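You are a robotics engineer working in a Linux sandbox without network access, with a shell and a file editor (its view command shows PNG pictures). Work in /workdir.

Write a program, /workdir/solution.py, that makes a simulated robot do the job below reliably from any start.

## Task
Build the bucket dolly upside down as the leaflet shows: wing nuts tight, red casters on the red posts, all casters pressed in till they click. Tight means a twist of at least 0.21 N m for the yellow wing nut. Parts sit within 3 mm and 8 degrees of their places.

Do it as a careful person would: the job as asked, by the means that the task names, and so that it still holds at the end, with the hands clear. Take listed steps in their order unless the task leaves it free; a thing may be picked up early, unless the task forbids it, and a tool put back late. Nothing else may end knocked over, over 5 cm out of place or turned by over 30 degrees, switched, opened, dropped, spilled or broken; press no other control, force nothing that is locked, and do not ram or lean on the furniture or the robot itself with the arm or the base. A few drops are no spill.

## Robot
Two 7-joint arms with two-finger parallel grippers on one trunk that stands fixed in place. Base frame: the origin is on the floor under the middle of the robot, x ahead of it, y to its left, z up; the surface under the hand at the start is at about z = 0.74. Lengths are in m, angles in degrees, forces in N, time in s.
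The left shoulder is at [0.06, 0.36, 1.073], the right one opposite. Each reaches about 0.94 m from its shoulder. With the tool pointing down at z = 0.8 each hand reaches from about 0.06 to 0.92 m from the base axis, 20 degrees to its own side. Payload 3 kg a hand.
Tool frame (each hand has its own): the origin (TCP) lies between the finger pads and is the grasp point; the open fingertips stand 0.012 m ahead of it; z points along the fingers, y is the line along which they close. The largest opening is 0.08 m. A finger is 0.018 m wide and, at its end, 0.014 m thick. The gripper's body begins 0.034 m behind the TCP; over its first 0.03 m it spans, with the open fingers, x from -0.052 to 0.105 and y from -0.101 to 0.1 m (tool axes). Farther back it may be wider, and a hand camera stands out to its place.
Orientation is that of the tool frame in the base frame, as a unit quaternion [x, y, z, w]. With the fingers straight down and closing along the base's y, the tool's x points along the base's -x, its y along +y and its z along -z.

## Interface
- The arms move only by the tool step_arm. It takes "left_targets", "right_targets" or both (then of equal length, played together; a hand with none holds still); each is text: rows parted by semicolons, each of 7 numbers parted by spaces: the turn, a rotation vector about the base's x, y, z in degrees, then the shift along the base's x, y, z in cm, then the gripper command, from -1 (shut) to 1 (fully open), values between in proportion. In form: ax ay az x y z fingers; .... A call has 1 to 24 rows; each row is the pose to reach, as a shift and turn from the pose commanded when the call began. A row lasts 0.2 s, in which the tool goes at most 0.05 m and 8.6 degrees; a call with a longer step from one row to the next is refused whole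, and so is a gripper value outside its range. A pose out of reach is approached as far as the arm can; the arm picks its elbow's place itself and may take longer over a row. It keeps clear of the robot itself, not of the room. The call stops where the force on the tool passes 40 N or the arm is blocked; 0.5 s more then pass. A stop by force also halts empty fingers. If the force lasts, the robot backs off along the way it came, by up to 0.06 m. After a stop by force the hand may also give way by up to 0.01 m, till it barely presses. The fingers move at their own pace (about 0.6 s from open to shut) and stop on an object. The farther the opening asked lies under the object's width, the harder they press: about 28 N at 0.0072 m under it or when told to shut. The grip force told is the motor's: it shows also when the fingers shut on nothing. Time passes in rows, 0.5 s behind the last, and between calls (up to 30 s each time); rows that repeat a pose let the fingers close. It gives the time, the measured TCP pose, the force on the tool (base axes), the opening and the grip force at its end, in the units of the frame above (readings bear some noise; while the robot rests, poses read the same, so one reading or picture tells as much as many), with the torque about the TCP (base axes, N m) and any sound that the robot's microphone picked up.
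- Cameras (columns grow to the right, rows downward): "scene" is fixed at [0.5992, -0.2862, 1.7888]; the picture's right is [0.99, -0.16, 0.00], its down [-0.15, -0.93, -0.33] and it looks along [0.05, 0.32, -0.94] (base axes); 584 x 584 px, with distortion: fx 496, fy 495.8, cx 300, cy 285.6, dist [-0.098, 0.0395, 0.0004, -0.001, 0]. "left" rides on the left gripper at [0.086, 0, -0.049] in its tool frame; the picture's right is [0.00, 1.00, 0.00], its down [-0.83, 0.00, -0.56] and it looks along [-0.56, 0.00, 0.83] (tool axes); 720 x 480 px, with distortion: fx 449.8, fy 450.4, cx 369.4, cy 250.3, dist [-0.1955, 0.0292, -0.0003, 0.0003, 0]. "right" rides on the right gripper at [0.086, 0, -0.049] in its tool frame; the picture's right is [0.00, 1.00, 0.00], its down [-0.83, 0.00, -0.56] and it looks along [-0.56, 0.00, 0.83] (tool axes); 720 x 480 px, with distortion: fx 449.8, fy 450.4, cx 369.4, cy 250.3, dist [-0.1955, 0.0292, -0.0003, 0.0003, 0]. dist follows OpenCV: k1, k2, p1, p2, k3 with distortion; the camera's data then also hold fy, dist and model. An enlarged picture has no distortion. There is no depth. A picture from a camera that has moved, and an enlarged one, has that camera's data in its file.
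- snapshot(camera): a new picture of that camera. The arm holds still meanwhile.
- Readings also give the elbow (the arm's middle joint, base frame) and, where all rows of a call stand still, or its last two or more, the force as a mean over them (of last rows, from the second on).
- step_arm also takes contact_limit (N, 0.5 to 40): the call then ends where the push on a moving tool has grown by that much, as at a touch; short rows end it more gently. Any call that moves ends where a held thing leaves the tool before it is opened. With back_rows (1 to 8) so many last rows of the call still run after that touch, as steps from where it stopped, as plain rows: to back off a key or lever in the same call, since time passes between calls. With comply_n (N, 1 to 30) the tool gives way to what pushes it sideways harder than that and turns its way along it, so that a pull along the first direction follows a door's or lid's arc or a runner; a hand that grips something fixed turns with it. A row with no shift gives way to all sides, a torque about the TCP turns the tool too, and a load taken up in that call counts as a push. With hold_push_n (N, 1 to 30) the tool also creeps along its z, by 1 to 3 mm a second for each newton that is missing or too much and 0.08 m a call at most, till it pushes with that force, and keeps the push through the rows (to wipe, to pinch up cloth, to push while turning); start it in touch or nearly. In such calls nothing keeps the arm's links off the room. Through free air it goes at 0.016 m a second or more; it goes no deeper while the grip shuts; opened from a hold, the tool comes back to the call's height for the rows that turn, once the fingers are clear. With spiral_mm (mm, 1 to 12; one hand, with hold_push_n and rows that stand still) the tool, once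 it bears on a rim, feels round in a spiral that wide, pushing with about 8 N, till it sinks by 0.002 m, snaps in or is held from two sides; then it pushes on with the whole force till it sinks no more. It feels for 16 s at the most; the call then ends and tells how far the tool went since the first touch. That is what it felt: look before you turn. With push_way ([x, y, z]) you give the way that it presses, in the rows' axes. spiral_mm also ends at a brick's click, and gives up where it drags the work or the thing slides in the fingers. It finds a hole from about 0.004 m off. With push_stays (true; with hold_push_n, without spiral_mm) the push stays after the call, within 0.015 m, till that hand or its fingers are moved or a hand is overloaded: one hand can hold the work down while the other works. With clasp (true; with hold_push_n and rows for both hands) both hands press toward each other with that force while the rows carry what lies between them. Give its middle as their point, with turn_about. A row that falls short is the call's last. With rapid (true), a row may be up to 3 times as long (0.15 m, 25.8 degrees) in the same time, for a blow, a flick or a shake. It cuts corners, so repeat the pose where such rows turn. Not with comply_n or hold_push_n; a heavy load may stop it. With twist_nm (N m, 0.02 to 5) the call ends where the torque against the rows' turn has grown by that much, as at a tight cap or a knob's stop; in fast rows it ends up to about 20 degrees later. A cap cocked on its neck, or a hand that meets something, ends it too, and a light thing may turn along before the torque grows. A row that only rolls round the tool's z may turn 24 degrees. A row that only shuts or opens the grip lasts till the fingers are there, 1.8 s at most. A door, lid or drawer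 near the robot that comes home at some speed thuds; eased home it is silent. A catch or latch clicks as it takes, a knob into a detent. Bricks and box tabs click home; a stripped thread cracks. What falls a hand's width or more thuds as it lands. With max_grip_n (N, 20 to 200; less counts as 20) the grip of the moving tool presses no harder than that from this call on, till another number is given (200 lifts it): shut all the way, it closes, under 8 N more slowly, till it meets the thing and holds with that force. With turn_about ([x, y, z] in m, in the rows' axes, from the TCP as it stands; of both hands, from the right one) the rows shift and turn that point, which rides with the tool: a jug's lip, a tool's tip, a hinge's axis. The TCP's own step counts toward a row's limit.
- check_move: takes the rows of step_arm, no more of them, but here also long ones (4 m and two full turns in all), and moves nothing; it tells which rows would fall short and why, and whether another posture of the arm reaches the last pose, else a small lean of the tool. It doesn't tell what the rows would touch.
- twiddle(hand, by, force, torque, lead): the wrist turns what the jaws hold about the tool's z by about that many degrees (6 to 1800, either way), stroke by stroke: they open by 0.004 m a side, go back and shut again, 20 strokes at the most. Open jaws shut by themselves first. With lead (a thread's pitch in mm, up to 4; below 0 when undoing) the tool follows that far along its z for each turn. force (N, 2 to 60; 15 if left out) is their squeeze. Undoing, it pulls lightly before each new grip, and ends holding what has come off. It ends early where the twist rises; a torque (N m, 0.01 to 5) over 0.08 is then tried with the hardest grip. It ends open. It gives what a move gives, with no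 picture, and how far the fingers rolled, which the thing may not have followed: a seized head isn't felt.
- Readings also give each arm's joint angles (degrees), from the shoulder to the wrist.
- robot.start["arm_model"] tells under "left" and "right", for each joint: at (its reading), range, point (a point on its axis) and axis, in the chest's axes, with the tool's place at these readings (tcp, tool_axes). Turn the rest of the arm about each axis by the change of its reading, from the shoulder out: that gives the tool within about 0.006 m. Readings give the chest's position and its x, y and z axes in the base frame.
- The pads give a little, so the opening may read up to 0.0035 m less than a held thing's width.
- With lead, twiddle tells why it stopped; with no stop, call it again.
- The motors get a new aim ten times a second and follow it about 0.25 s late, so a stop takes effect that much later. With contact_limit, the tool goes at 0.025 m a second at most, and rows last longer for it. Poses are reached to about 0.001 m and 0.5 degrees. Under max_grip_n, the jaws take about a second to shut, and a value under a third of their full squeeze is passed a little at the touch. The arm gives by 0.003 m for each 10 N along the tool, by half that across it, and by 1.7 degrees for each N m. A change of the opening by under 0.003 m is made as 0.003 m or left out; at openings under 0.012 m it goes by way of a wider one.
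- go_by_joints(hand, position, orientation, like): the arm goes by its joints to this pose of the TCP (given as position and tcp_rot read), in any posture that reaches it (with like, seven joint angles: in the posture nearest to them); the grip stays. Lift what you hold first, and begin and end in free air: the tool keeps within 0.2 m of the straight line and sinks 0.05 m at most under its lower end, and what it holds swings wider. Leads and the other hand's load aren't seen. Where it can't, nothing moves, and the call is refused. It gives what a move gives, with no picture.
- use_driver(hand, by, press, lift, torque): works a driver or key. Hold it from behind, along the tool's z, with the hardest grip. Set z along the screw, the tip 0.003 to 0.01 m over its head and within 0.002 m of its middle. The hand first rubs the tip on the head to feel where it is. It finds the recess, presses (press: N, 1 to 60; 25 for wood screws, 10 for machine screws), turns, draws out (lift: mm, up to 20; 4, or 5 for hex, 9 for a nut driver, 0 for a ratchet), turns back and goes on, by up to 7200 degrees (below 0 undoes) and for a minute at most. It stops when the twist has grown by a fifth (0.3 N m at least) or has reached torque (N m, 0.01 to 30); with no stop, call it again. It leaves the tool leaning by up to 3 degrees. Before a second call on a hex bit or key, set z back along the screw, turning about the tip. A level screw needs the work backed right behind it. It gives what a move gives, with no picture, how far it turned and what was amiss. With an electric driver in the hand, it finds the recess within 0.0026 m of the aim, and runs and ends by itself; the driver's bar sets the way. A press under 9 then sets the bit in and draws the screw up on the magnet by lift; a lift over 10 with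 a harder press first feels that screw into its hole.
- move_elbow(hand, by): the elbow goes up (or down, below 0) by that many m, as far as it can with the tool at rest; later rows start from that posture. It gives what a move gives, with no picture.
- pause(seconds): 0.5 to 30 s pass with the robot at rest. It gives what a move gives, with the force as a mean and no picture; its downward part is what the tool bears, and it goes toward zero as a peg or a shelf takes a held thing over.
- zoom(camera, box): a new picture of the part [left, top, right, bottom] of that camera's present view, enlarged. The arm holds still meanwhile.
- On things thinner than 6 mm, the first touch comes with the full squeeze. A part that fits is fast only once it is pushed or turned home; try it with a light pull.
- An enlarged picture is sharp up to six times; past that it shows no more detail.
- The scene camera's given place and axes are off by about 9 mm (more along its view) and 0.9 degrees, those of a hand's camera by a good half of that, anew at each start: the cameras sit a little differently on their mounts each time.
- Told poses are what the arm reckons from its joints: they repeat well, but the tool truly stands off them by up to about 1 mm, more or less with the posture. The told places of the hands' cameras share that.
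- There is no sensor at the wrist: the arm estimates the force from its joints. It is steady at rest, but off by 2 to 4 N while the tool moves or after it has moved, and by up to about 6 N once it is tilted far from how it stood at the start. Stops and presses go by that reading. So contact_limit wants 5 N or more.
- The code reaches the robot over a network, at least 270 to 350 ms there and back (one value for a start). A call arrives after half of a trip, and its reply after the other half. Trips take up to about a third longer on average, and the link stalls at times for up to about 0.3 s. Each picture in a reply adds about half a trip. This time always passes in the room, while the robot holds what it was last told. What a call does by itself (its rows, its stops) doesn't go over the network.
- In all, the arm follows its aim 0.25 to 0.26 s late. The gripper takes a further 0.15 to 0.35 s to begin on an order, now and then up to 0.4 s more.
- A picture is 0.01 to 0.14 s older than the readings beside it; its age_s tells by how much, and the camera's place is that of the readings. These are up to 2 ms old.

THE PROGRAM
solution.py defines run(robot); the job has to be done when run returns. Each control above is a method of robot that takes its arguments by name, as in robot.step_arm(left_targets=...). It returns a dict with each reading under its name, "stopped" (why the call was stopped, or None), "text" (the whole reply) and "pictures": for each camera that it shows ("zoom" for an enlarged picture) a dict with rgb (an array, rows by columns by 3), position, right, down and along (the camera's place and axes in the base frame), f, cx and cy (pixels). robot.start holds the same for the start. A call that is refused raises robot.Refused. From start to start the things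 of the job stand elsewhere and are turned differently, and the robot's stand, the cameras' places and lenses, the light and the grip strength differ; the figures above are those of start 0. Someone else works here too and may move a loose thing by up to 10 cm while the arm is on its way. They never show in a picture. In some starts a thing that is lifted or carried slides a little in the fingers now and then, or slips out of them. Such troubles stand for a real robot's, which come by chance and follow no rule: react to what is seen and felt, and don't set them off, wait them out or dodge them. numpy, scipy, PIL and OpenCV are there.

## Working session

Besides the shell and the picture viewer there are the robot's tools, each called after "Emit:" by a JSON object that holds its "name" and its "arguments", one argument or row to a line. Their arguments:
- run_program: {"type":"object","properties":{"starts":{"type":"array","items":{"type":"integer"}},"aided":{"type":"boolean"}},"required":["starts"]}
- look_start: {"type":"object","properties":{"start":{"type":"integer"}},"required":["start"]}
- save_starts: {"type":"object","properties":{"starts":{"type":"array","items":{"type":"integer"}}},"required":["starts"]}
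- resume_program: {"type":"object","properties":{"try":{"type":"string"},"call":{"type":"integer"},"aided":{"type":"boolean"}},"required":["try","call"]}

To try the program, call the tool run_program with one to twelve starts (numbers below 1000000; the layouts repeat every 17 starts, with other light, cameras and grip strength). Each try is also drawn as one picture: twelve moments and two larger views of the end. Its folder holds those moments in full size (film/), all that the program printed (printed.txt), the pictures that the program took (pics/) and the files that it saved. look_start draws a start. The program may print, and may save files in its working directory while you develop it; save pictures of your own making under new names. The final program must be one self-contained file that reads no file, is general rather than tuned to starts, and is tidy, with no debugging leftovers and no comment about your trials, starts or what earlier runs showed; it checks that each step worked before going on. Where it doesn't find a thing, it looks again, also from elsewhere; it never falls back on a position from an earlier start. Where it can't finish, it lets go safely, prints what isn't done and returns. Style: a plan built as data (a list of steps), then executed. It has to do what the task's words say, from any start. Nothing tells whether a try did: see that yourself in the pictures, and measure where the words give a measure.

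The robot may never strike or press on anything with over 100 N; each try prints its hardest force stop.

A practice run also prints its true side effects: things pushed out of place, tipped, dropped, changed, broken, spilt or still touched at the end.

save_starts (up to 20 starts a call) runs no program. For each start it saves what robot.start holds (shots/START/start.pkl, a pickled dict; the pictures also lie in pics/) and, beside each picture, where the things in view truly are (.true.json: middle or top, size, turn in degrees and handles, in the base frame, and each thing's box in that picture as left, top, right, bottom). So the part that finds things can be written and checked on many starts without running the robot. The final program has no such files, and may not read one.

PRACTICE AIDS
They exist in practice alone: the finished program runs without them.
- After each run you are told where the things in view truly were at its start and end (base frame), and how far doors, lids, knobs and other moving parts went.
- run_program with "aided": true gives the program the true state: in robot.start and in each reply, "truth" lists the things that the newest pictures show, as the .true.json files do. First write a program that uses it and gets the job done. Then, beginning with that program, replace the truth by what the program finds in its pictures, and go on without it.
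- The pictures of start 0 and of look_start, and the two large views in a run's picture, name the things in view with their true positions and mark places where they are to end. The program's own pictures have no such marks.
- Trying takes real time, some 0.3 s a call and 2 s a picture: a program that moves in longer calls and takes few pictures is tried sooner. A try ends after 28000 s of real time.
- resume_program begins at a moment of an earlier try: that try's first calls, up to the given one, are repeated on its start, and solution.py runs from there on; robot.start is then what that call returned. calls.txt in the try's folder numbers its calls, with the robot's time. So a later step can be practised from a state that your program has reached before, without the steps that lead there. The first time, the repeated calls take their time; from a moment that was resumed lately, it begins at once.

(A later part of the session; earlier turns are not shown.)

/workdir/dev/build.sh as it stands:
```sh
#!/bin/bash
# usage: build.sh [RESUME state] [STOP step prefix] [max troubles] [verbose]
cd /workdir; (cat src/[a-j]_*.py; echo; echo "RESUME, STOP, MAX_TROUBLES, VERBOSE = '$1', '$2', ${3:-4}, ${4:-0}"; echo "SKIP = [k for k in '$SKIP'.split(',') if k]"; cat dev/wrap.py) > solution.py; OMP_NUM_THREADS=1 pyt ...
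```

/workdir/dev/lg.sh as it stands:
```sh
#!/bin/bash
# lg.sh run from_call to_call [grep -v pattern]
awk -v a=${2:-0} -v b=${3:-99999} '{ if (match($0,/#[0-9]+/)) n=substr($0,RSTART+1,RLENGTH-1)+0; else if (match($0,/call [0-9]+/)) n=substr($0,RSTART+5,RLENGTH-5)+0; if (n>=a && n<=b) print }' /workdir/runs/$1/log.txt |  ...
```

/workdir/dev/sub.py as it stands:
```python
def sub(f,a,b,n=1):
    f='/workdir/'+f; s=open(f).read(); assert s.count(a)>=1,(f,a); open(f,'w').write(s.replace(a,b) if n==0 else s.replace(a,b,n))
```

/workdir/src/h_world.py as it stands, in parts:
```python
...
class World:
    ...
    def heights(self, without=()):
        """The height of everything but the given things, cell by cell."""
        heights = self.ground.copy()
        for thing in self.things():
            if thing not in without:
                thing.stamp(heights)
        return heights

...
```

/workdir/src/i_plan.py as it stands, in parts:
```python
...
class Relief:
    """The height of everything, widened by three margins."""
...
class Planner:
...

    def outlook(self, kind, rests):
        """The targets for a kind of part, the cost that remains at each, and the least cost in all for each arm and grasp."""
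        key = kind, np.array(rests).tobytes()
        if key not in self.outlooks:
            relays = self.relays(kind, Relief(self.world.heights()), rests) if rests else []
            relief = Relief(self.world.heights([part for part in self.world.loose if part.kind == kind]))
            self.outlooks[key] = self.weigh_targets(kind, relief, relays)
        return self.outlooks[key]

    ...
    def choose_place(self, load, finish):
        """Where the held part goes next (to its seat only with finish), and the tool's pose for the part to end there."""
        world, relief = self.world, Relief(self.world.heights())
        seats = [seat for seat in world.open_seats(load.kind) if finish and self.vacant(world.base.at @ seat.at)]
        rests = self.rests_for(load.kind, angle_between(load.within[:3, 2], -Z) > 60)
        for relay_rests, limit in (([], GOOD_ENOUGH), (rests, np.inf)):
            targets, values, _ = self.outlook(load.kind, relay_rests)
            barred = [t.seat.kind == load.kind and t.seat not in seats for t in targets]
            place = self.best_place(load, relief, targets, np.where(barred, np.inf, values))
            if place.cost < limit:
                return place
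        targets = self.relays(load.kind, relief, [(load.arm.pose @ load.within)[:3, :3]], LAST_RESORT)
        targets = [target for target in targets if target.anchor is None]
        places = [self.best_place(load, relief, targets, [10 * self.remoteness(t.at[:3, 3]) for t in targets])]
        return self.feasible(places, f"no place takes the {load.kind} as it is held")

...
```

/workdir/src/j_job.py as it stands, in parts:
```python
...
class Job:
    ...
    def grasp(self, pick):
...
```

```bash
cd /workdir/dev; cat sim_a.txt sim_b.txt | awk '/^start/{p=($2==0||$2==5||$2==7||$2==14||$2==8||$2==13)} p' | sed 's/ bend [0-9]* sl [0-9]*//g' | cut -c1-170
```

```text
start 0 moves 7 left [] 39s
  r red  t81 w50 c20.6 (0.90,-0.28) lean 17@15 tw -129 -> a cup* c9.1 t0 (0.72,-0.24) lean 56@97 tw -53 7s
  r red  t0 w30 c1.8 (0.72,-0.23) lean 0@127 tw 72 -> caster 4 c1.8 t0 (0.74,-0.08) lean 0@-48 tw 79 1s
  l grey t0 w30 c2.7 (0.60,-0.25) lean 10@-91 tw -2 -> caster 5 c1.8 t0 (0.79,0.06) lean 10@-87 tw -27 1s
  r grey t90 w50 c9.6 (0.84,-0.27) lean 30@92 tw 118 -> caster 1 c7.8 t0 (0.65,0.15) lean 60@123 tw -75 7s
  r red  t91 w50 c9.7 (0.81,-0.37) lean 41@96 tw 103 -> caster 3 c6.4 t0 (0.58,-0.10) lean 50@108 tw -94 10s
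  r grey t86 w50 c15.9 (0.74,-0.29) lean 13@-115 tw -46 -> a free spot* c11.6 t91 (0.63,-0.37) lean 1@135 tw -62 12s
  r grey t91 w50 c8.0 (0.63,-0.36) lean 41@135 tw 68 -> caster 2 c6.6 t0 (0.52,0.05) lean 50@93 tw -90 0s
start 5 moves 11 left [] 65s
  r red  t91 w50 c18.8 (0.90,-0.34) lean 30@-47 tw -76 -> a free spot* c13.9 t91 (0.72,-0.49) lean 41@-106 tw -4 3s
  r grey t0 w30 c2.1 (0.60,-0.35) lean 0@141 tw -44 -> caster 2 c1.6 t0 (0.81,-0.15) lean 0@66 tw -31 1s
  r red  t91 w50 c12.8 (0.72,-0.49) lean 16@-127 tw -6 -> a free spot* c10.2 t91 (0.65,-0.48) lean 16@-127 tw -2 9s
  r red  t91 w50 c11.4 (0.65,-0.48) lean 16@-127 tw -2 -> a free spot* c11.7 t91 (0.70,0.17) lean 16@38 tw -135 9s
  r red  t91 w50 c6.6 (0.70,0.17) lean 41@0 tw -46 -> caster 3 c5.0 t0 (0.74,0.01) lean 50@77 tw -67 1s
  r grey t90 w10 c14.1 (0.83,-0.37) lean 1@-168 tw -30 -> a free spot* c12.0 t91 (0.69,0.11) lean 1@-105 tw 7 13s
  l grey t91 w50 c9.4 (0.69,0.16) lean 41@-125 tw 87 -> caster 1 c6.4 t0 (0.70,-0.23) lean 53@-72 tw -67 8s
  r red  t88 w50 c15.6 (0.69,-0.43) lean 2@14 tw 43 -> a free spot* c11.3 t91 (0.56,-0.49) lean 1@-105 tw -42 11s
  r red  t91 w50 c7.4 (0.56,-0.49) lean 41@-105 tw 14 -> caster 4 c6.2 t0 (0.59,-0.00) lean 50@107 tw -87 1s
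  r grey t98 w10 c16.4 (0.79,-0.41) lean 19@86 tw 50 -> a free spot* c12.4 t91 (0.59,-0.48) lean 1@-105 tw -40 5s
  r grey t91 w50 c9.1 (0.59,-0.43) lean 41@-125 tw 18 -> caster 5 c6.9 t0 (0.54,-0.15) lean 53@108 tw -75 4s
start 8 moves 9 left [] 44s
  l grey t0 w30 c2.6 (0.65,-0.20) lean 10@-88 tw -8 -> caster 5 c1.7 t0 (0.74,-0.02) lean 10@-88 tw -22 1s
  r grey t0 w30 c6.4 (0.84,-0.20) lean 10@89 tw -40 -> a cup* c4.7 t0 (0.65,-0.20) lean 10@90 tw -46 8s
  l grey t0 w30 c2.6 (0.65,-0.19) lean 10@-90 tw -8 -> caster 1 c2.1 t0 (0.83,0.11) lean 10@-88 tw -31 1s
  r red  t90 w50 c14.6 (0.83,-0.12) lean 22@-49 tw -80 -> a free spot* c11.8 t91 (0.69,-0.31) lean 16@-49 tw -49 12s
  r red  t91 w50 c7.7 (0.69,-0.31) lean 46@-30 tw 8 -> caster 4 c5.6 t0 (0.57,0.03) lean 45@77 tw -79 1s
  r grey t89 w50 c15.0 (0.82,-0.28) lean 10@-57 tw -56 -> a free spot* c11.2 t91 (0.63,-0.09) lean 9@162 tw 77 9s
  l grey t91 w50 c8.5 (0.63,-0.09) lean 46@15 tw -11 -> caster 2 c5.3 t0 (0.74,0.26) lean 45@-43 tw -71 7s
  r red  t90 w50 c15.5 (0.75,-0.21) lean 4@-168 tw 51 -> a free spot* c11.6 t91 (0.79,-0.30) lean 6@-103 tw -19 5s
  r red  t91 w50 c8.0 (0.79,-0.30) lean 41@-90 tw -9 -> caster 3 c6.8 t0 (0.57,0.18) lean 50@122 tw -75 0s
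start 13 moves 7 left [] 20s
  r grey t0 w30 c3.5 (0.60,-0.30) lean 0@0 tw -39 -> caster 2 c2.4 t0 (0.63,-0.15) lean 0@-163 tw -25 1s
  r grey t0 w30 c3.3 (0.80,-0.29) lean 0@-94 tw 66 -> caster 5 c2.9 t0 (0.63,0.12) lean 0@-163 tw 100 1s
  r red  t0 w30 c3.3 (0.86,-0.30) lean 0@11 tw -41 -> caster 3 c1.6 t0 (0.78,-0.10) lean 0@-163 tw -25 1s
  r grey t85 w50 c13.1 (0.76,-0.37) lean 7@88 tw -95 -> a free spot* c11.8 t91 (0.72,-0.46) lean 1@90 tw 125 8s
  r grey t91 w50 c7.8 (0.72,-0.46) lean 41@90 tw 90 -> caster 1 c6.5 t0 (0.55,-0.02) lean 50@90 tw -91 1s
  r red  t93 w50 c14.0 (0.68,-0.38) lean 7@95 tw -6 -> a free spot* c9.5 t91 (0.60,-0.40) lean 1@165 tw -5 9s
  r red  t91 w50 c6.5 (0.60,-0.40) lean 41@165 tw 51 -> caster 4 c5.3 t0 (0.77,0.06) lean 50@75 tw -56 0s
start 7 moves 11 left [] 47s
  r red  t118 w10 c17.9 (0.92,-0.33) lean 34@27 tw -63 -> a free spot*LR c8.9 t118 (0.63,-0.38) lean 34@27 tw -129 3s
  r grey t0 w30 c4.5 (0.65,-0.29) lean 10@-86 tw -26 -> caster 2 c2.4 t0 (0.65,-0.15) lean 10@-90 tw -14 1s
  r grey t114 w10 c13.0 (0.72,-0.29) lean 24@-43 tw 133 -> a free spot* c10.5 t59 (0.61,0.06) lean 31@-45 tw -16 7s
  r grey t59 w30 c4.9 (0.64,0.03) lean 29@135 tw 99 -> caster 5 c3.7 t0 (0.65,0.12) lean 30@75 tw -27 1s
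  r red  t118 w10 c14.0 (0.64,-0.38) lean 18@87 tw 101 -> a free spot* c15.2 t91 (0.83,-0.41) lean 9@-45 tw 94 15s
  r red  t91 w50 c10.5 (0.87,-0.44) lean 14@-45 tw 93 -> a free spot* c10.5 t91 (0.64,-0.40) lean 14@135 tw -106 7s
  r red  t91 w50 c6.3 (0.63,-0.40) lean 41@-45 tw 8 -> caster 3 c5.1 t0 (0.79,-0.09) lean 50@60 tw -66 1s
  r red  t79 w50 c12.2 (0.72,-0.37) lean 11@16 tw -67 -> a free spot* c9.6 t91 (0.74,-0.43) lean 16@-139 tw 10 6s
  r red  t91 w50 c6.3 (0.74,-0.43) lean 41@-120 tw 3 -> caster 4 c5.2 t0 (0.79,0.07) lean 50@60 tw -43 1s
  r grey t87 w50 c16.9 (0.86,-0.25) lean 12@-57 tw -44 -> a free spot* c11.1 t91 (0.79,-0.45) lean 16@-76 tw -47 3s
  r grey t91 w50 c7.6 (0.79,-0.45) lean 41@-90 tw -13 -> caster 1 c6.4 t0 (0.55,-0.02) lean 50@105 tw -92 0s
start 14 moves 10 left [] 52s
  TROUBLE no grasp brings the grey caster to its seat
  r grey t0 w30 c2.5 (0.65,-0.35) lean 0@92 tw -44 -> caster 1 c1.5 t0 (0.83,-0.17) lean 0@90 tw -29 2s
  r red  t91 w50 c11.9 (0.83,-0.29) lean 2@-121 tw -64 -> a free spot* c11.0 t91 (0.63,0.05) lean 1@-60 tw -38 9s
  r red  t91 w50 c7.6 (0.63,0.05) lean 41@-60 tw -5 -> caster 3 c6.1 t0 (0.57,-0.07) lean 50@89 tw -92 1s
  r grey t98 w50 c15.0 (0.84,-0.43) lean 14@69 tw 76 -> a free spot* c11.2 t91 (0.62,0.05) lean 9@102 tw -37 10s
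  r grey t91 w50 c6.6 (0.62,0.04) lean 41@-45 tw -8 -> caster 2 c5.1 t0 (0.72,-0.03) lean 50@74 tw -73 1s
  r red  t96 w10 c14.8 (0.78,-0.38) lean 6@-169 tw 40 -> a free spot* c12.4 t98 (0.62,-0.48) lean 8@-120 tw -13 9s
  r red  t98 w30 c8.7 (0.65,-0.43) lean 38@-120 tw 10 -> caster 4 c7.8 t0 (0.58,-0.24) lean 60@104 tw -103 8s
  r grey t84 w10 c20.7 (0.92,-0.25) lean 30@-2 tw -60 -> a free spot* c18.1 t91 (0.62,0.06) lean 31@-18 tw 46 4s
  r grey t91 w10 c12.5 (0.63,0.06) lean 1@90 tw -10 -> a free spot* c12.0 t91 (0.83,-0.43) lean 1@60 tw -21 3s
  r grey t91 w50 c8.2 (0.81,-0.48) lean 31@60 tw 121 -> caster 5 c6.9 t0 (0.72,-0.29) lean 60@104 tw -91 3s
```

View /workdir/dev/v.png

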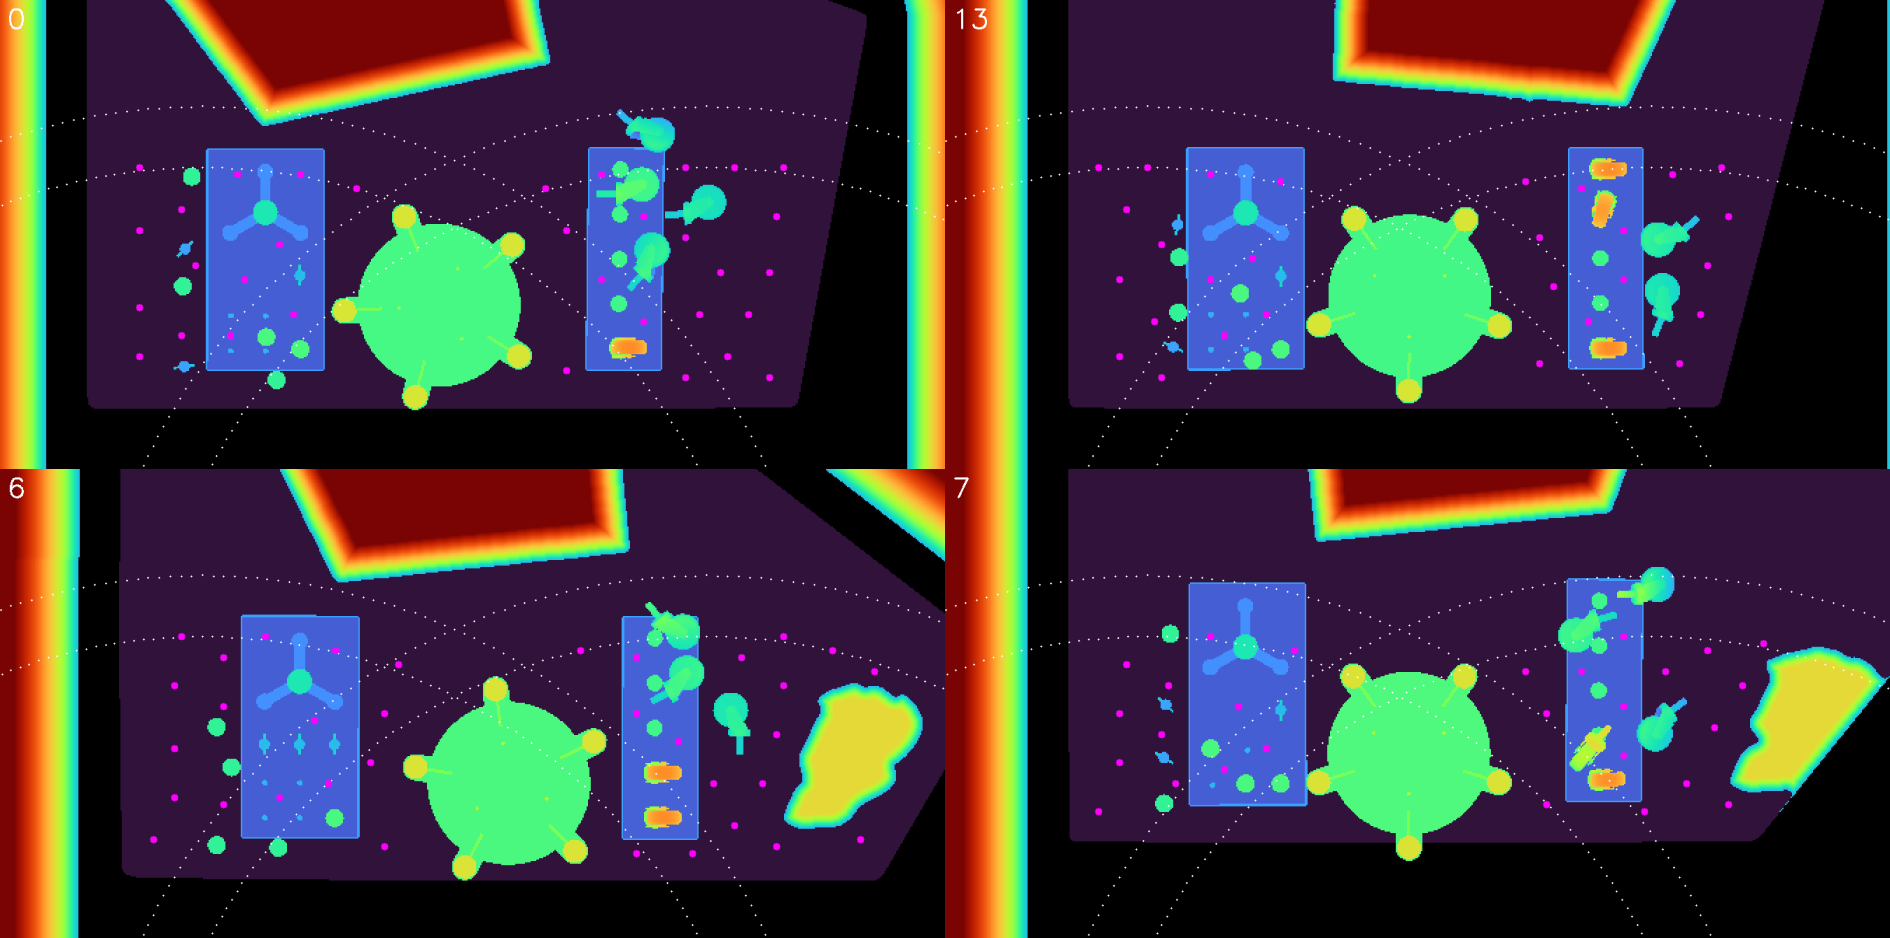

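```bash
cd /workdir/dev; export OMP_NUM_THREADS=1
python - <<'E'
from sub import sub
sub('src/i_plan.py','''    def outlook(self, kind, rests):
        """The targets for a kind of part, the cost that remains at each, and the least cost in all for each arm and grasp."""
        key = kind, np.array(rests).tobytes()
        if key not in self.outlooks:
            relays = self.relays(kind, Relief(self.world.heights()), rests) if rests else []
            relief = Relief(self.world.heights([part for part in self.world.loose if part.kind == kind]))
''','''    def outlook(self, kind, rests, held=False):
        """The targets for a kind of part, the cost that remains at each, and the least cost in all for each arm and grasp."""
        key = kind, np.array(rests).tobytes(), held
        if key not in self.outlooks:
            relays = self.relays(kind, Relief(self.world.heights()), rests) if rests else []
            relief = Relief(self.world.heights([part for part in self.world.loose if part.kind == kind and not held]))
''')
sub('src/i_plan.py','self.outlook(load.kind, relay_rests)','self.outlook(load.kind, relay_rests, held=True)')
E
(python t25.py 5 0 > sim_a.txt 2>&1 &); python t25.py 7 14 > sim_b.txt 2>&1; sleep 15; grep -h start sim_a.txt sim_b.txt; cd ..; dev/build.sh '' '' 14
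```

```text
start 5 moves 9 left [] 83s
start 0 moves 7 left [] 36s
start 7 moves 11 left [] 88s
start 14 moves 10 left [] 65s
built
```

Emit:
{"name": "run_program", "arguments": {
  "starts": [102,109]
}}

```text
start 102: the program ran to its end; ended at 1663 s after 673 calls; force stops 2, the hardest at 40 N; side effects: none; picture: runs/023_start102/film.png
truly, at the start (base frame, m): dolly base middle [0.737, -0.006, 0.773], turned 3.0 degrees; three-armed brace middle [0.81, 0.27, 0.755], turned -90.0 degrees; white caster socket middle [0.847, 0.375, 0.756], turned -90.0 degrees; white caster socket middle [0.69, 0.387, 0.756], turned 63.0 degrees; white caster socket middle [0.6, 0.22, 0.76], turned -90.0 degrees; white caster socket middle [0.617, 0.269, 0.76], turned 17.0 degrees; white caster socket middle [0.556, 0.254, 0.756], turned 74.0 degrees; yellow wing nut middle [0.575, 0.385, 0.749], turned -83.0 degrees; yellow wing nut middle [0.743, 0.384, 0.749], turned 135.0 degrees; yellow wing nut middle [0.705, 0.22, 0.753], turned 0.0 degrees; grey caster middle [0.602, -0.248, 0.791], turned -90.0 degrees; red caster middle [0.806, -0.344, 0.756], turned 5.0 degrees; grey caster middle [0.726, -0.271, 0.759], turned 46.0 degrees; grey caster middle [0.834, -0.248, 0.76], turned 0.0 degrees; red caster middle [0.917, -0.274, 0.756], turned -45.0 degrees; grey socket tray middle [0.73, 0.27, 0.748], turned -90.0 degrees
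truly, at the end (base frame, m): dolly base middle [0.683, 0.022, 0.773], turned -2.0 degrees; three-armed brace middle [0.67, 0.003, 0.787], turned 117.0 degrees; white caster socket middle [0.758, -0.102, 0.798], turned -53.0 degrees; white caster socket middle [0.812, 0.047, 0.798], turned 117.0 degrees; yellow wing nut middle [0.632, -0.018, 0.791], turned -132.0 degrees; yellow wing nut middle [0.732, -0.021, 0.791], turned 106.0 degrees; yellow wing nut middle [0.685, 0.067, 0.791], turned -21.0 degrees; grey caster middle [0.82, 0.039, 0.833], turned -47.0 degrees; red caster middle [0.749, -0.097, 0.831], turned 149.0 degrees; grey caster middle [0.545, 0.059, 0.831], turned 164.0 degrees; grey caster middle [0.677, 0.147, 0.831], turned 164.0 degrees; red caster middle [0.589, -0.097, 0.831], turned 178.0 degrees
bring far parts nearer: the red caster isn't in the fingers as meant
press the casters in till they click: stopped in row 1 (right hand): the force on the tool passed its limit at 40 N (the readings are from after the stop); the commanded pose is now the measured one
press the casters in till they click: caster 4 doesn't click
press the casters in till they click: stopped in row 1 (right hand): the force on the tool passed its limit at 40 N (the readings are from after the stop); the commanded pose is now the measured one
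press the casters in till they click: caster 4 doesn't click
press the casters in till they click: caster 4 doesn't click
press the casters in till they click: caster 4 doesn't click
press the casters in till they click: caster 4 doesn't click
press the casters in till they click: caster 4 doesn't click
press the casters in till they click: caster 4 doesn't click
press the casters in till they click: caster 4 doesn't click
Not done: press the casters in till they click

start 109: the program ran to its end; ended at 1335 s after 525 calls; force stops 0; side effects: none; picture: runs/023_start109/film.png
truly, at the start (base frame, m): dolly base middle [0.775, -0.044, 0.773], turned 90.0 degrees; three-armed brace middle [0.86, 0.22, 0.755], turned -90.0 degrees; white caster socket middle [0.622, 0.336, 0.756], turned 159.0 degrees; white caster socket middle [0.65, 0.22, 0.76], turned -90.0 degrees; white caster socket middle [0.65, 0.17, 0.76], turned -90.0 degrees; white caster socket middle [0.7, 0.27, 0.76], turned -90.0 degrees; white caster socket middle [0.864, 0.327, 0.756], turned 179.0 degrees; yellow wing nut middle [0.763, 0.333, 0.749], turned -133.0 degrees; yellow wing nut middle [0.687, 0.336, 0.749], turned 60.0 degrees; yellow wing nut middle [0.755, 0.17, 0.753], turned 0.0 degrees; grey caster middle [0.654, -0.295, 0.791], turned -87.0 degrees; red caster middle [0.733, -0.378, 0.756], turned -147.0 degrees; grey caster middle [0.701, -0.275, 0.776], turned -42.0 degrees; grey caster middle [0.869, -0.271, 0.76], turned -164.0 degrees; red caster middle [0.93, -0.35, 0.768], turned 1.0 degrees; teal caster tray middle [0.782, -0.293, 0.757], turned -91.0 degrees
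truly, at the end (base frame, m): dolly base middle [0.694, -0.018, 0.773], turned 84.0 degrees; three-armed brace middle [0.713, -0.033, 0.787], turned -156.0 degrees; white caster socket middle [0.653, -0.143, 0.798], turned 157.0 degrees; white caster socket middle [0.573, -0.006, 0.798], turned -94.0 degrees; white caster socket middle [0.823, 0.049, 0.798], turned -96.0 degrees; white caster socket middle [0.678, 0.112, 0.798], turned -96.0 degrees; white caster socket middle [0.808, -0.109, 0.798], turned 87.0 degrees; yellow wing nut middle [0.649, -0.014, 0.791], turned -172.0 degrees; yellow wing nut middle [0.741, 0.028, 0.791], turned 21.0 degrees; yellow wing nut middle [0.731, -0.072, 0.791], turned -31.0 degrees; grey caster middle [0.655, -0.154, 0.831], turned -78.0 degrees; red caster middle [0.813, 0.053, 0.831], turned 159.0 degrees; grey caster middle [0.668, 0.116, 0.831], turned 159.0 degrees; grey caster middle [0.562, -0.008, 0.831], turned -170.0 degrees; red caster middle [0.799, -0.102, 0.831], turned 144.0 degrees
bring far parts nearer: the looks don't settle on a place for the red caster
stand the casters in the sockets, red on red: stopped in row 4 (right hand): the held thing left the tool; the commanded pose is now the measured one
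The dolly is built.
```

```bash
cd /workdir; grep -n "^==\|TROUBLE\|^end" runs/023_start102/log.txt | cut -c1-150
```

```text
1:== find the base and the table [call 0, t 0, real 0, cpu 1]
3:== calibrate the hands' cameras [call 3, t 7, real 19, cpu 6]
9:== calibrate the hands' cameras [call 11, t 28, real 67, cpu 11]
16:== find the parts [call 22, t 59, real 132, cpu 17]
27:== draw the base within reach [call 29, t 73, real 181, cpu 33]
39:== bring far parts nearer [call 39, t 118, real 260, cpu 36]
48:  TROUBLE the red caster isn't in the fingers as meant
49:== get clear [call 47, t 148, real 294, cpu 45]
50:== find the parts [call 49, t 151, real 298, cpu 45]
55:== bring far parts nearer [call 55, t 158, real 320, cpu 53]
77:== bring far parts nearer [call 72, t 221, real 410, cpu 72]
78:== lay the brace over the studs [call 72, t 221, real 410, cpu 72]
97:== set the wing nuts on the studs [call 89, t 266, real 472, cpu 80]
115:== set the wing nuts on the studs [call 103, t 298, real 521, cpu 88]
133:== set the wing nuts on the studs [call 117, t 325, real 564, cpu 92]
151:== tighten the wing nuts [call 131, t 351, real 609, cpu 98]
172:== tighten the wing nuts [call 165, t 450, real 809, cpu 101]
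211:== tighten the wing nuts [call 224, t 587, real 1111, cpu 107]
243:== drop the sockets into the posts [call 273, t 711, real 1418, cpu 117]
261:== drop the sockets into the posts [call 287, t 739, real 1483, cpu 126]
279:== drop the sockets into the posts [call 301, t 768, real 1549, cpu 136]
297:== drop the sockets into the posts [call 314, t 798, real 1614, cpu 143]
315:== drop the sockets into the posts [call 328, t 832, real 1688, cpu 151]
333:== stand the casters in the sockets, red on red [call 342, t 863, real 1765, cpu 162]
352:== stand the casters in the sockets, red on red [call 356, t 900, real 1848, cpu 178]
372:== stand the casters in the sockets, red on red [call 371, t 956, real 1968, cpu 200]
391:== stand the casters in the sockets, red on red [call 385, t 1006, real 2081, cpu 215]
420:== stand the casters in the sockets, red on red [call 402, t 1067, real 2224, cpu 246]
441:== stand the casters in the sockets, red on red [call 418, t 1122, real 2340, cpu 267]
465:== press the casters in till they click [call 434, t 1163, real 2439, cpu 283]
475:== press the casters in till they click [call 444, t 1182, real 2481, cpu 285]
484:== press the casters in till they click [call 453, t 1196, real 2515, cpu 287]
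493:== press the casters in till they click [call 462, t 1210, real 2547, cpu 289]
503:  TROUBLE stopped in row 1 (right hand): the force on the tool passed its limit at 40 N (the readings are from after the stop); the commanded pose
504:== get clear [call 470, t 1225, real 2586, cpu 293]
505:== find the parts [call 472, t 1228, real 2594, cpu 293]
510:== press the casters in till they click [call 477, t 1233, real 2624, cpu 305]
524:  TROUBLE caster 4 doesn't click
525:== get clear [call 491, t 1269, real 2695, cpu 307]
526:== find the parts [call 493, t 1272, real 2699, cpu 307]
531:== press the casters in till they click [call 498, t 1276, real 2730, cpu 320]
545:  TROUBLE stopped in row 1 (right hand): the force on the tool passed its limit at 40 N (the readings are from after the stop); the commanded pose
546:== get clear [call 510, t 1311, real 2799, cpu 323]
547:== find the parts [call 512, t 1314, real 2809, cpu 323]
552:== press the casters in till they click [call 517, t 1319, real 2840, cpu 334]
566:  TROUBLE caster 4 doesn't click
567:== get clear [call 531, t 1356, real 2918, cpu 336]
568:== find the parts [call 533, t 1358, real 2922, cpu 336]
573:== press the casters in till they click [call 538, t 1363, real 2952, cpu 349]
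586:  TROUBLE caster 4 doesn't click
587:== get clear [call 551, t 1399, real 3021, cpu 350]
588:== find the parts [call 553, t 1402, real 3025, cpu 350]
593:== press the casters in till they click [call 558, t 1406, real 3057, cpu 363]
606:  TROUBLE caster 4 doesn't click
607:== get clear [call 572, t 1446, real 3137, cpu 365]
608:== find the parts [call 574, t 1448, real 3141, cpu 365]
613:== press the casters in till they click [call 580, t 1456, real 3173, cpu 375]
627:  TROUBLE caster 4 doesn't click
628:== get clear [call 594, t 1490, real 3244, cpu 377]
629:== find the parts [call 596, t 1493, real 3248, cpu 377]
634:== press the casters in till they click [call 601, t 1498, real 3277, cpu 389]
648:  TROUBLE caster 4 doesn't click
649:== get clear [call 616, t 1541, real 3351, cpu 393]
650:== find the parts [call 618, t 1544, real 3354, cpu 393]
655:== press the casters in till they click [call 624, t 1552, real 3387, cpu 404]
670:  TROUBLE caster 4 doesn't click
671:== get clear [call 639, t 1588, real 3455, cpu 406]
672:== find the parts [call 641, t 1591, real 3458, cpu 406]
677:== press the casters in till they click [call 646, t 1596, real 3489, cpu 419]
693:  TROUBLE caster 4 doesn't click
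694:== get clear [call 662, t 1635, real 3572, cpu 421]
695:== find the parts [call 664, t 1638, real 3576, cpu 421]
700:== look the dolly over [call 669, t 1643, real 3604, cpu 434]
705:== take the hands away [call 673, t 1643, real 3636, cpu 444]
706:end [call 673, t 1643, real 3636, cpu 444]
```

View /workdir/runs/023_start102/film.png

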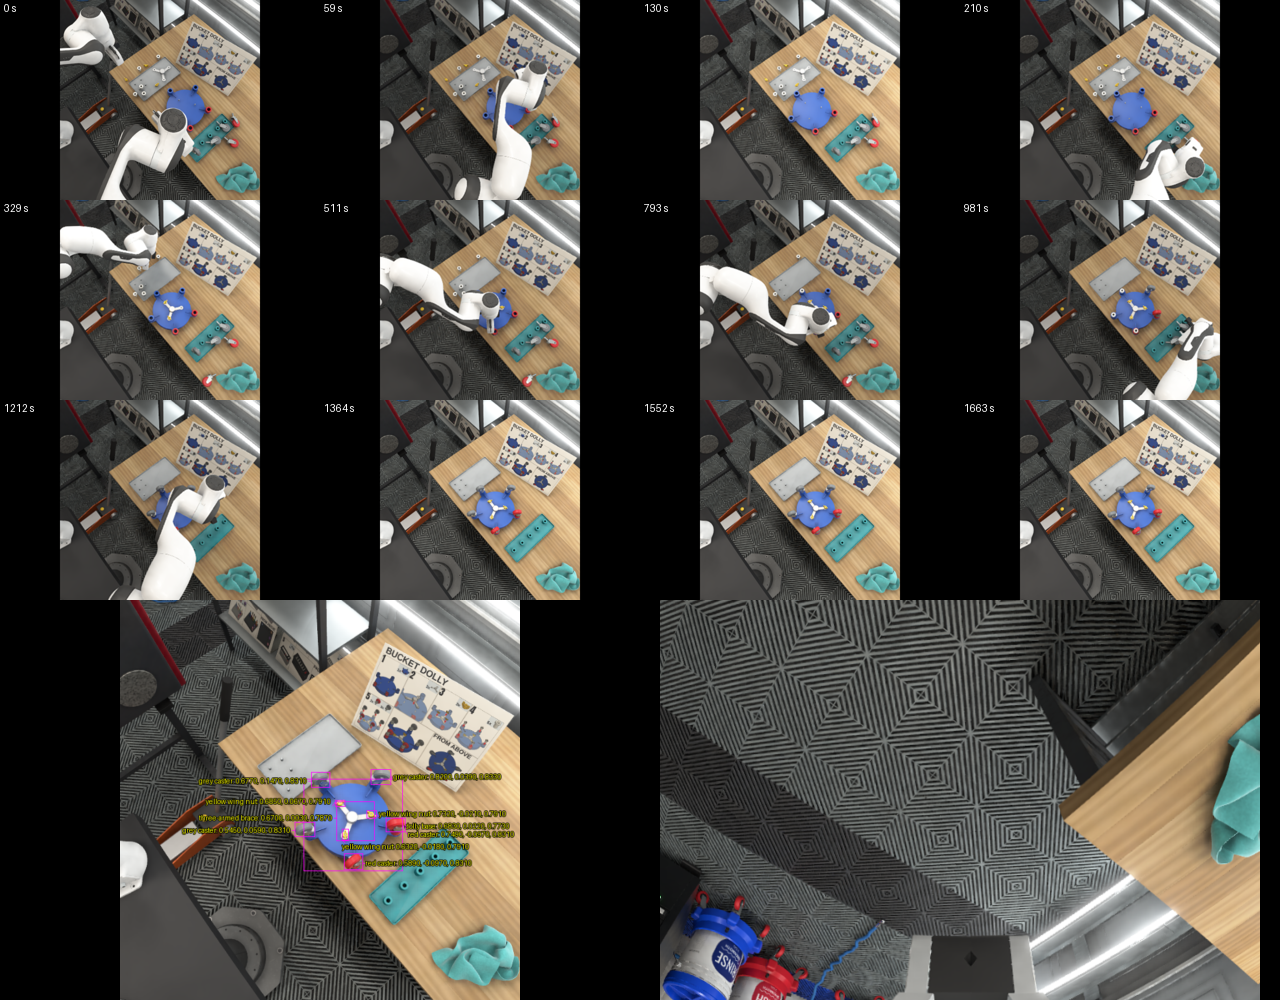

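```bash
cd /workdir; W=230 dev/lg.sh 023_start102 434 492 "review"; echo; W=200 dev/lg.sh 023_start102 342 434 "review\|pick\|pin" | grep -v "^  place"
```

```text
  seen grey caster q 0.89 [556.3, 63.5, 815.7] yaw 160.6 tilt 0.4  hand yaw 72.0
  sits caster 2 True [0.0, 0.7, 1.4] yaw 165.1 tilt 0.4
== press the casters in till they click [call 434, t 1163, real 2439, cpu 283]
  pick grey caster c1.4 w0/0 r (0.682,0.157,0.890) lean 8@75 tw 6 bend 60 sl 21 part [691.8, 146.2, 815.7] yaw 161.1 tilt 0.3 [0s]
  seen grey caster q 0.83 [690.7, 146.8, 815.9] yaw 161.5 tilt 0.1  hand yaw 75.1
  pick grey caster c0.1 w0/0 r (0.680,0.158,0.890) lean 8@75 tw 6 bend 60 sl 22 part [690.7, 146.8, 815.9] yaw 161.5 tilt 0.1 [0s]
    #439 step r 6 {}   p [0.6805, 0.1586, 0.8901] yaw 75.1 F [0.1, -0.7, 11.7] Tz 0.18 w 0.0
    #440 step r 1 {}   p [0.6806, 0.1587, 0.89] yaw 75.1 F [-0.4, -0.7, 14.9] Tz 0.18 w 0.0
    #441 step r 1 {}   p [0.6804, 0.1594, 0.8896] yaw 75.1 F [-2.7, -0.8, 17.0] Tz 0.17 w 0.0
    #442 step r 1 {}  snap p [0.6807, 0.1588, 0.889] yaw 75.1 F [-5.2, -4.3, 20.3] Tz 0.0 w 0.0
== press the casters in till they click [call 444, t 1182, real 2481, cpu 285]
  pick grey caster c0.8 w0/0 r (0.545,0.075,0.890) lean 8@75 tw 5 bend 36 sl 178 part [555.4, 64.4, 815.9] yaw 160.7 tilt 0.4 [0s]
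  seen grey caster q 0.87 [555.0, 63.8, 815.7] yaw 160.9 tilt 0.3  hand yaw 75.1
  pick grey caster c0.1 w0/0 r (0.545,0.075,0.890) lean 8@75 tw 5 bend 36 sl 179 part [555.0, 63.8, 815.7] yaw 160.9 tilt 0.3 [0s]
    #449 step r 6 {}   p [0.5452, 0.0761, 0.8899] yaw 75.0 F [-3.1, -2.8, 15.5] Tz 0.15 w 0.0
    #450 step r 1 {}   p [0.545, 0.0766, 0.8894] yaw 75.1 F [-4.3, -3.5, 18.5] Tz 0.1 w 0.0
    #451 step r 1 {}  snap p [0.5455, 0.076, 0.8892] yaw 75.0 F [-4.1, -5.7, 21.8] Tz -0.04 w 0.0
== press the casters in till they click [call 453, t 1196, real 2515, cpu 287]
  pick red caster c0.8 w0/0 r (0.581,-0.083,0.890) lean 8@75 tw -12 bend 33 sl 235 part [592.0, -90.8, 815.4] yaw 175.0 tilt 0.3 [0s]
  seen red caster q 0.83 [591.7, -89.9, 815.4] yaw 174.8 tilt 0.3  hand yaw 74.7
  pick red caster c0.1 w0/0 r (0.580,-0.082,0.890) lean 8@75 tw -12 bend 33 sl 235 part [591.7, -89.9, 815.4] yaw 174.8 tilt 0.3 [0s]
    #458 step r 6 {}   p [0.5815, -0.0811, 0.8902] yaw 75.1 F [-3.3, -0.2, 18.3] Tz 0.05 w 0.0
    #459 step r 1 {}   p [0.5816, -0.0809, 0.8901] yaw 75.1 F [-4.7, -0.3, 22.0] Tz 0.03 w 0.0
    #460 step r 1 {}  snap p [0.5812, -0.081, 0.889] yaw 75.1 F [-5.9, -2.9, 24.6] Tz 0.03 w 0.0
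== press the casters in till they click [call 462, t 1210, real 2547, cpu 289]
  pick red caster c0.8 w0/0 r (0.739,-0.096,0.889) lean 0@0 tw -9 bend 56 sl 79 part [749.8, -103.7, 815.7] yaw 145.6 tilt 0.2 [0s]
  seen red caster q 0.86 [750.0, -103.2, 815.4] yaw 146.0 tilt 0.3  hand yaw 74.9
  pick red caster c0.0 w0/0 r (0.739,-0.096,0.889) lean 0@0 tw -9 bend 56 sl 78 part [750.0, -103.2, 815.4] yaw 146.0 tilt 0.3 [0s]
    #467 step r 6 {}   p [0.7402, -0.0952, 0.8891] yaw 74.8 F [-1.6, -2.6, 13.4] Tz 0.06 w 0.0
    #468 step r 1 {}   p [0.7403, -0.0952, 0.889] yaw 74.7 F [-2.5, -2.8, 16.5] Tz 0.06 w 0.0
    #469 step r 1 {}   p [0.7404, -0.0949, 0.8887] yaw 74.7 F [-3.5, -2.6, 19.6] Tz 0.05 w 0.0
    #470 step r 1 {} STOP 1 (right hand): the force on the tool passed its limit at 40 N (the readings are from after the snap p [0.7421, -0.0941, 0.888] yaw 74.7 F [1.5, -4.0, 0.2] Tz 0.09 w 0.0
  TROUBLE STOP 1 (right hand): the force on the tool passed its limit at 40 N (the readings are from after the stop)
== get clear [call 470, t 1225, real 2586, cpu 293]
== find the parts [call 472, t 1228, real 2594, cpu 293]
== press the casters in till they click [call 477, t 1233, real 2624, cpu 305]
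  pick red caster c1.5 w0/0 r (0.740,-0.096,0.889) lean 0@0 tw 111 bend 56 sl 78 part [750.6, -103.0, 815.4] yaw 146.6 tilt 0.4 [0s]
  seen red caster q 0.79 [750.5, -103.6, 815.2] yaw 146.0 tilt 0.3  hand yaw -45.1
  pick red caster c0.3 w0/0 r (0.740,-0.096,0.888) lean 0@0 tw 111 bend 56 sl 78 part [750.5, -103.6, 815.2] yaw 146.0 tilt 0.3 [0s]
    #482 step r 6 {}   p [0.7399, -0.0959, 0.888] yaw -44.7 F [-2.0, -1.5, 12.1] Tz 0.12 w 0.0005
    #483 step r 1 {}   p [0.7399, -0.0959, 0.888] yaw -44.7 F [-3.4, -2.1, 15.5] Tz 0.12 w 0.0005
    #484 step r 1 {}   p [0.7399, -0.0959, 0.888] yaw -44.7 F [-4.9, -2.7, 18.6] Tz 0.11 w 0.0005
    #485 step r 1 {}   p [0.7399, -0.0959, 0.888] yaw -44.7 F [-6.4, -3.4, 22.0] Tz 0.13 w 0.0005
    #486 step r 1 {}   p [0.7399, -0.0959, 0.888] yaw -44.7 F [-8.0, -3.9, 25.2] Tz 0.13 w 0.0005
    #487 step r 1 {}   p [0.7401, -0.0959, 0.888] yaw -44.7 F [-9.0, -4.4, 28.7] Tz 0.14 w 0.0005
    #488 step r 1 {}   p [0.7403, -0.0958, 0.888] yaw -44.7 F [-10.0, -5.0, 31.8] Tz 0.19 w 0.0005
    #489 step r 1 {}   p [0.7403, -0.0958, 0.8879] yaw -44.7 F [-10.1, -6.4, 35.0] Tz 0.2 w 0.0005
  TROUBLE caster 4 doesn't click
== get clear [call 491, t 1269, real 2695, cpu 307]

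  seen socket q 0.98 [751.3, -103.1, 781.1] yaw 40.8 tilt 0.1  hand yaw -33.9
  sits socket 4 True [-0.2, 0.0, -0.5] yaw 44.8 tilt 0.1
== stand the casters in the sockets, red on red [call 342, t 863, real 1765, cpu 162]
  seen grey caster q 0.87 [600.9, -237.3, 774.7] yaw -89.9 tilt 0.3  hand yaw -89.8
    #346 step l 7 {cl: 8.0}   p [0.6011, -0.2459, 0.8105] yaw -89.9 F [1.1, 0.3, -0.1] Tz -0.1 w 0.0388
  grasped w 0.0304 f 31.9 joints [34.0, 70.0, 26.0, 52.0, -20.0, 54.0, -37.0]
  held q 0.91 turn [0.2, 0.0, 0.2] shift [-0.4, 0.0, -0.5]  joints [12.0, 62.0, 19.0, 52.0, -14.0, 59.0, -22.0]
    #353 step l 6 {cl: 8.0}   p [0.816, 0.037, 0.8518] yaw -49.0 F [-0.3, 2.6, 0.3] Tz -0.03 w 0.0304
  seen grey caster q 0.87 [810.4, 43.0, 815.3] yaw -49.4 tilt 0.2  hand yaw -49.0
  sits caster 5 True [-0.3, 0.1, 1.5] yaw -45.2 tilt 0.2
== stand the casters in the sockets, red on red [call 356, t 900, real 1848, cpu 178]
  seek red caster 1 [[809.0, -363.0, 755.0, 89]] [2s]
  seen red caster q 0.87 [793.2, -328.4, 754.7] yaw 5.1 tilt 89.4  hand yaw -85.8
    #361 step r 7 {cl: 8.0}   p [0.8103, -0.3646, 0.7585] yaw -84.8 F [-0.6, -2.0, 0.2] Tz -0.03 w 0.0593
  grasped w 0.0493 f 31.8 joints [-6.0, 73.0, -6.0, 51.0, 46.0, 74.0, 57.0]
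  held q 0.86 turn [0.1, 0.7, 0.2] shift [-0.5, 0.0, -0.9]  joints [-11.0, 42.0, 38.0, 103.0, 68.0, 10.0, -110.0]
    #368 step r 6 {cl: 8.0}   p [0.7385, -0.098, 0.8547] yaw 56.4 F [-2.9, -1.1, 2.1] Tz -0.05 w 0.0493
  seen red caster q 0.86 [750.9, -102.6, 816.0] yaw 146.2 tilt 0.2  hand yaw 56.4
  sits caster 4 True [-0.0, -0.3, 1.2] yaw 150.4 tilt 0.2
== stand the casters in the sockets, red on red [call 371, t 956, real 1968, cpu 200]
  seen grey caster q 0.78 [822.7, -231.8, 758.6] yaw 0.0 tilt 89.6  hand yaw -90.6
    #375 step r 7 {cl: 8.0}   p [0.8355, -0.2704, 0.7624] yaw -90.3 F [-2.3, -0.9, -0.3] Tz 0.02 w 0.0593
  grasped w 0.0493 f 32.2 joints [-1.0, 74.0, -1.0, 49.0, 46.0, 66.0, 66.0]
  held q 0.91 turn [0.4, 0.3, 0.3] shift [1.1, -0.0, -0.8]  joints [5.0, 56.0, 44.0, 92.0, 17.0, 4.0, -67.0]
    #382 step r 6 {cl: 8.0}   p [0.677, 0.1483, 0.8555] yaw 71.4 F [0.9, -3.3, 3.9] Tz 0.16 w 0.0493
  seen grey caster q 0.87 [689.8, 146.4, 816.0] yaw 161.4 tilt 0.3  hand yaw 71.2
  sits caster 1 True [0.2, 0.5, 1.4] yaw 165.7 tilt 0.2
== stand the casters in the sockets, red on red [call 385, t 1006, real 2081, cpu 215]
  seen red caster q 0.91 [580.4, -404.0, 754.2] yaw -105.4 tilt 89.3  hand yaw 145.0
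    #389 step r 7 {cl: 8.0}   p [0.5414, -0.4061, 0.7576] yaw 145.0 F [0.8, -1.3, 2.0] Tz 0.17 w 0.0593
  grasped w 0.049 f 31.6 joints [-9.0, 29.0, 0.0, 133.0, -120.0, 16.0, -36.0]
  held q 0.52 turn [-0.2, -37.1, 2.0] shift [-18.0, 0.5, 17.0]  joints [-28.0, 47.0, 46.0, 102.0, 25.0, 71.0, -104.0]
  held q 0.76 turn [-2.3, 28.5, 3.4] shift [8.9, 1.8, 0.5]  joints [-10.0, 20.0, 37.0, 130.0, 36.0, 20.0, -47.0]
  held q 0.91 turn [-2.4, 8.5, -0.3] shift [4.5, 1.0, -2.1]  joints [-36.0, 35.0, 53.0, 124.0, 44.0, 40.0, -106.0]
    #399 step r 6 {cl: 8.0}   p [0.5778, -0.11, 0.8563] yaw 78.4 F [0.4, -1.3, 1.8] Tz 0.26 w 0.0479
  seen red caster q 0.87 [592.5, -90.7, 816.2] yaw 175.3 tilt 0.3  hand yaw 78.3
  sits caster 3 True [0.1, -0.3, 1.1] yaw 179.7 tilt 0.3
== stand the casters in the sockets, red on red [call 402, t 1067, real 2224, cpu 246]
  seen grey caster q 0.80 [705.7, -267.4, 759.6] yaw 46.8 tilt 85.4  hand yaw 121.9
  seen grey caster q 0.80 [705.9, -267.7, 758.8] yaw 46.8 tilt 85.0  hand yaw -63.8
    #409 step r 7 {cl: 8.0}   p [0.7418, -0.2822, 0.7674] yaw -58.4 F [2.0, -1.5, 1.4] Tz 0.09 w 0.0559
  grasped w 0.0483 f 32.1 joints [19.0, 53.0, -14.0, 84.0, 8.0, 52.0, 63.0]
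  held q 0.85 turn [0.5, -0.4, 0.2] shift [0.2, 0.1, -0.3]  joints [-3.0, 44.0, 7.0, 98.0, -15.0, 42.0, -46.0]
    #415 step r 1 {cl: 6}   p [0.7136, -0.3291, 0.7631] yaw 60.2 F [0.5, -1.0, 0.5] Tz 0.09 w 0.0483
  seen grey caster q 0.82 [716.1, -368.9, 754.5] yaw 165.2 tilt 89.9  hand yaw 60.3
== stand the casters in the sockets, red on red [call 418, t 1122, real 2340, cpu 267]
  seen grey caster q 0.85 [716.1, -369.1, 754.3] yaw 165.3 tilt 89.7  hand yaw 75.3
    #422 step r 7 {cl: 8.0}   p [0.7141, -0.3284, 0.7577] yaw 75.4 F [3.0, -2.1, 0.8] Tz -0.11 w 0.0583
  grasped w 0.0493 f 32.3 joints [9.0, 52.0, -0.0, 87.0, -32.0, 59.0, -46.0]
  held q 0.89 turn [0.4, 0.0, 0.4] shift [1.1, 0.1, 0.2]  joints [-30.0, 63.0, 72.0, 126.0, 30.0, -2.0, -106.0]
  held q 0.91 turn [0.2, -0.0, 0.2] shift [0.1, -0.0, 0.1]  joints [-28.0, 71.0, 76.0, 129.0, 30.0, -24.0, -102.0]
    #431 step r 6 {cl: 8.0}   p [0.5427, 0.0651, 0.8559] yaw 72.1 F [-0.7, -2.0, 3.9] Tz 0.15 w 0.0493
  seen grey caster q 0.89 [556.3, 63.5, 815.7] yaw 160.6 tilt 0.4  hand yaw 72.0
  sits caster 2 True [0.0, 0.7, 1.4] yaw 165.1 tilt 0.4
== press the casters in till they click [call 434, t 1163, real 2439, cpu 283]
```

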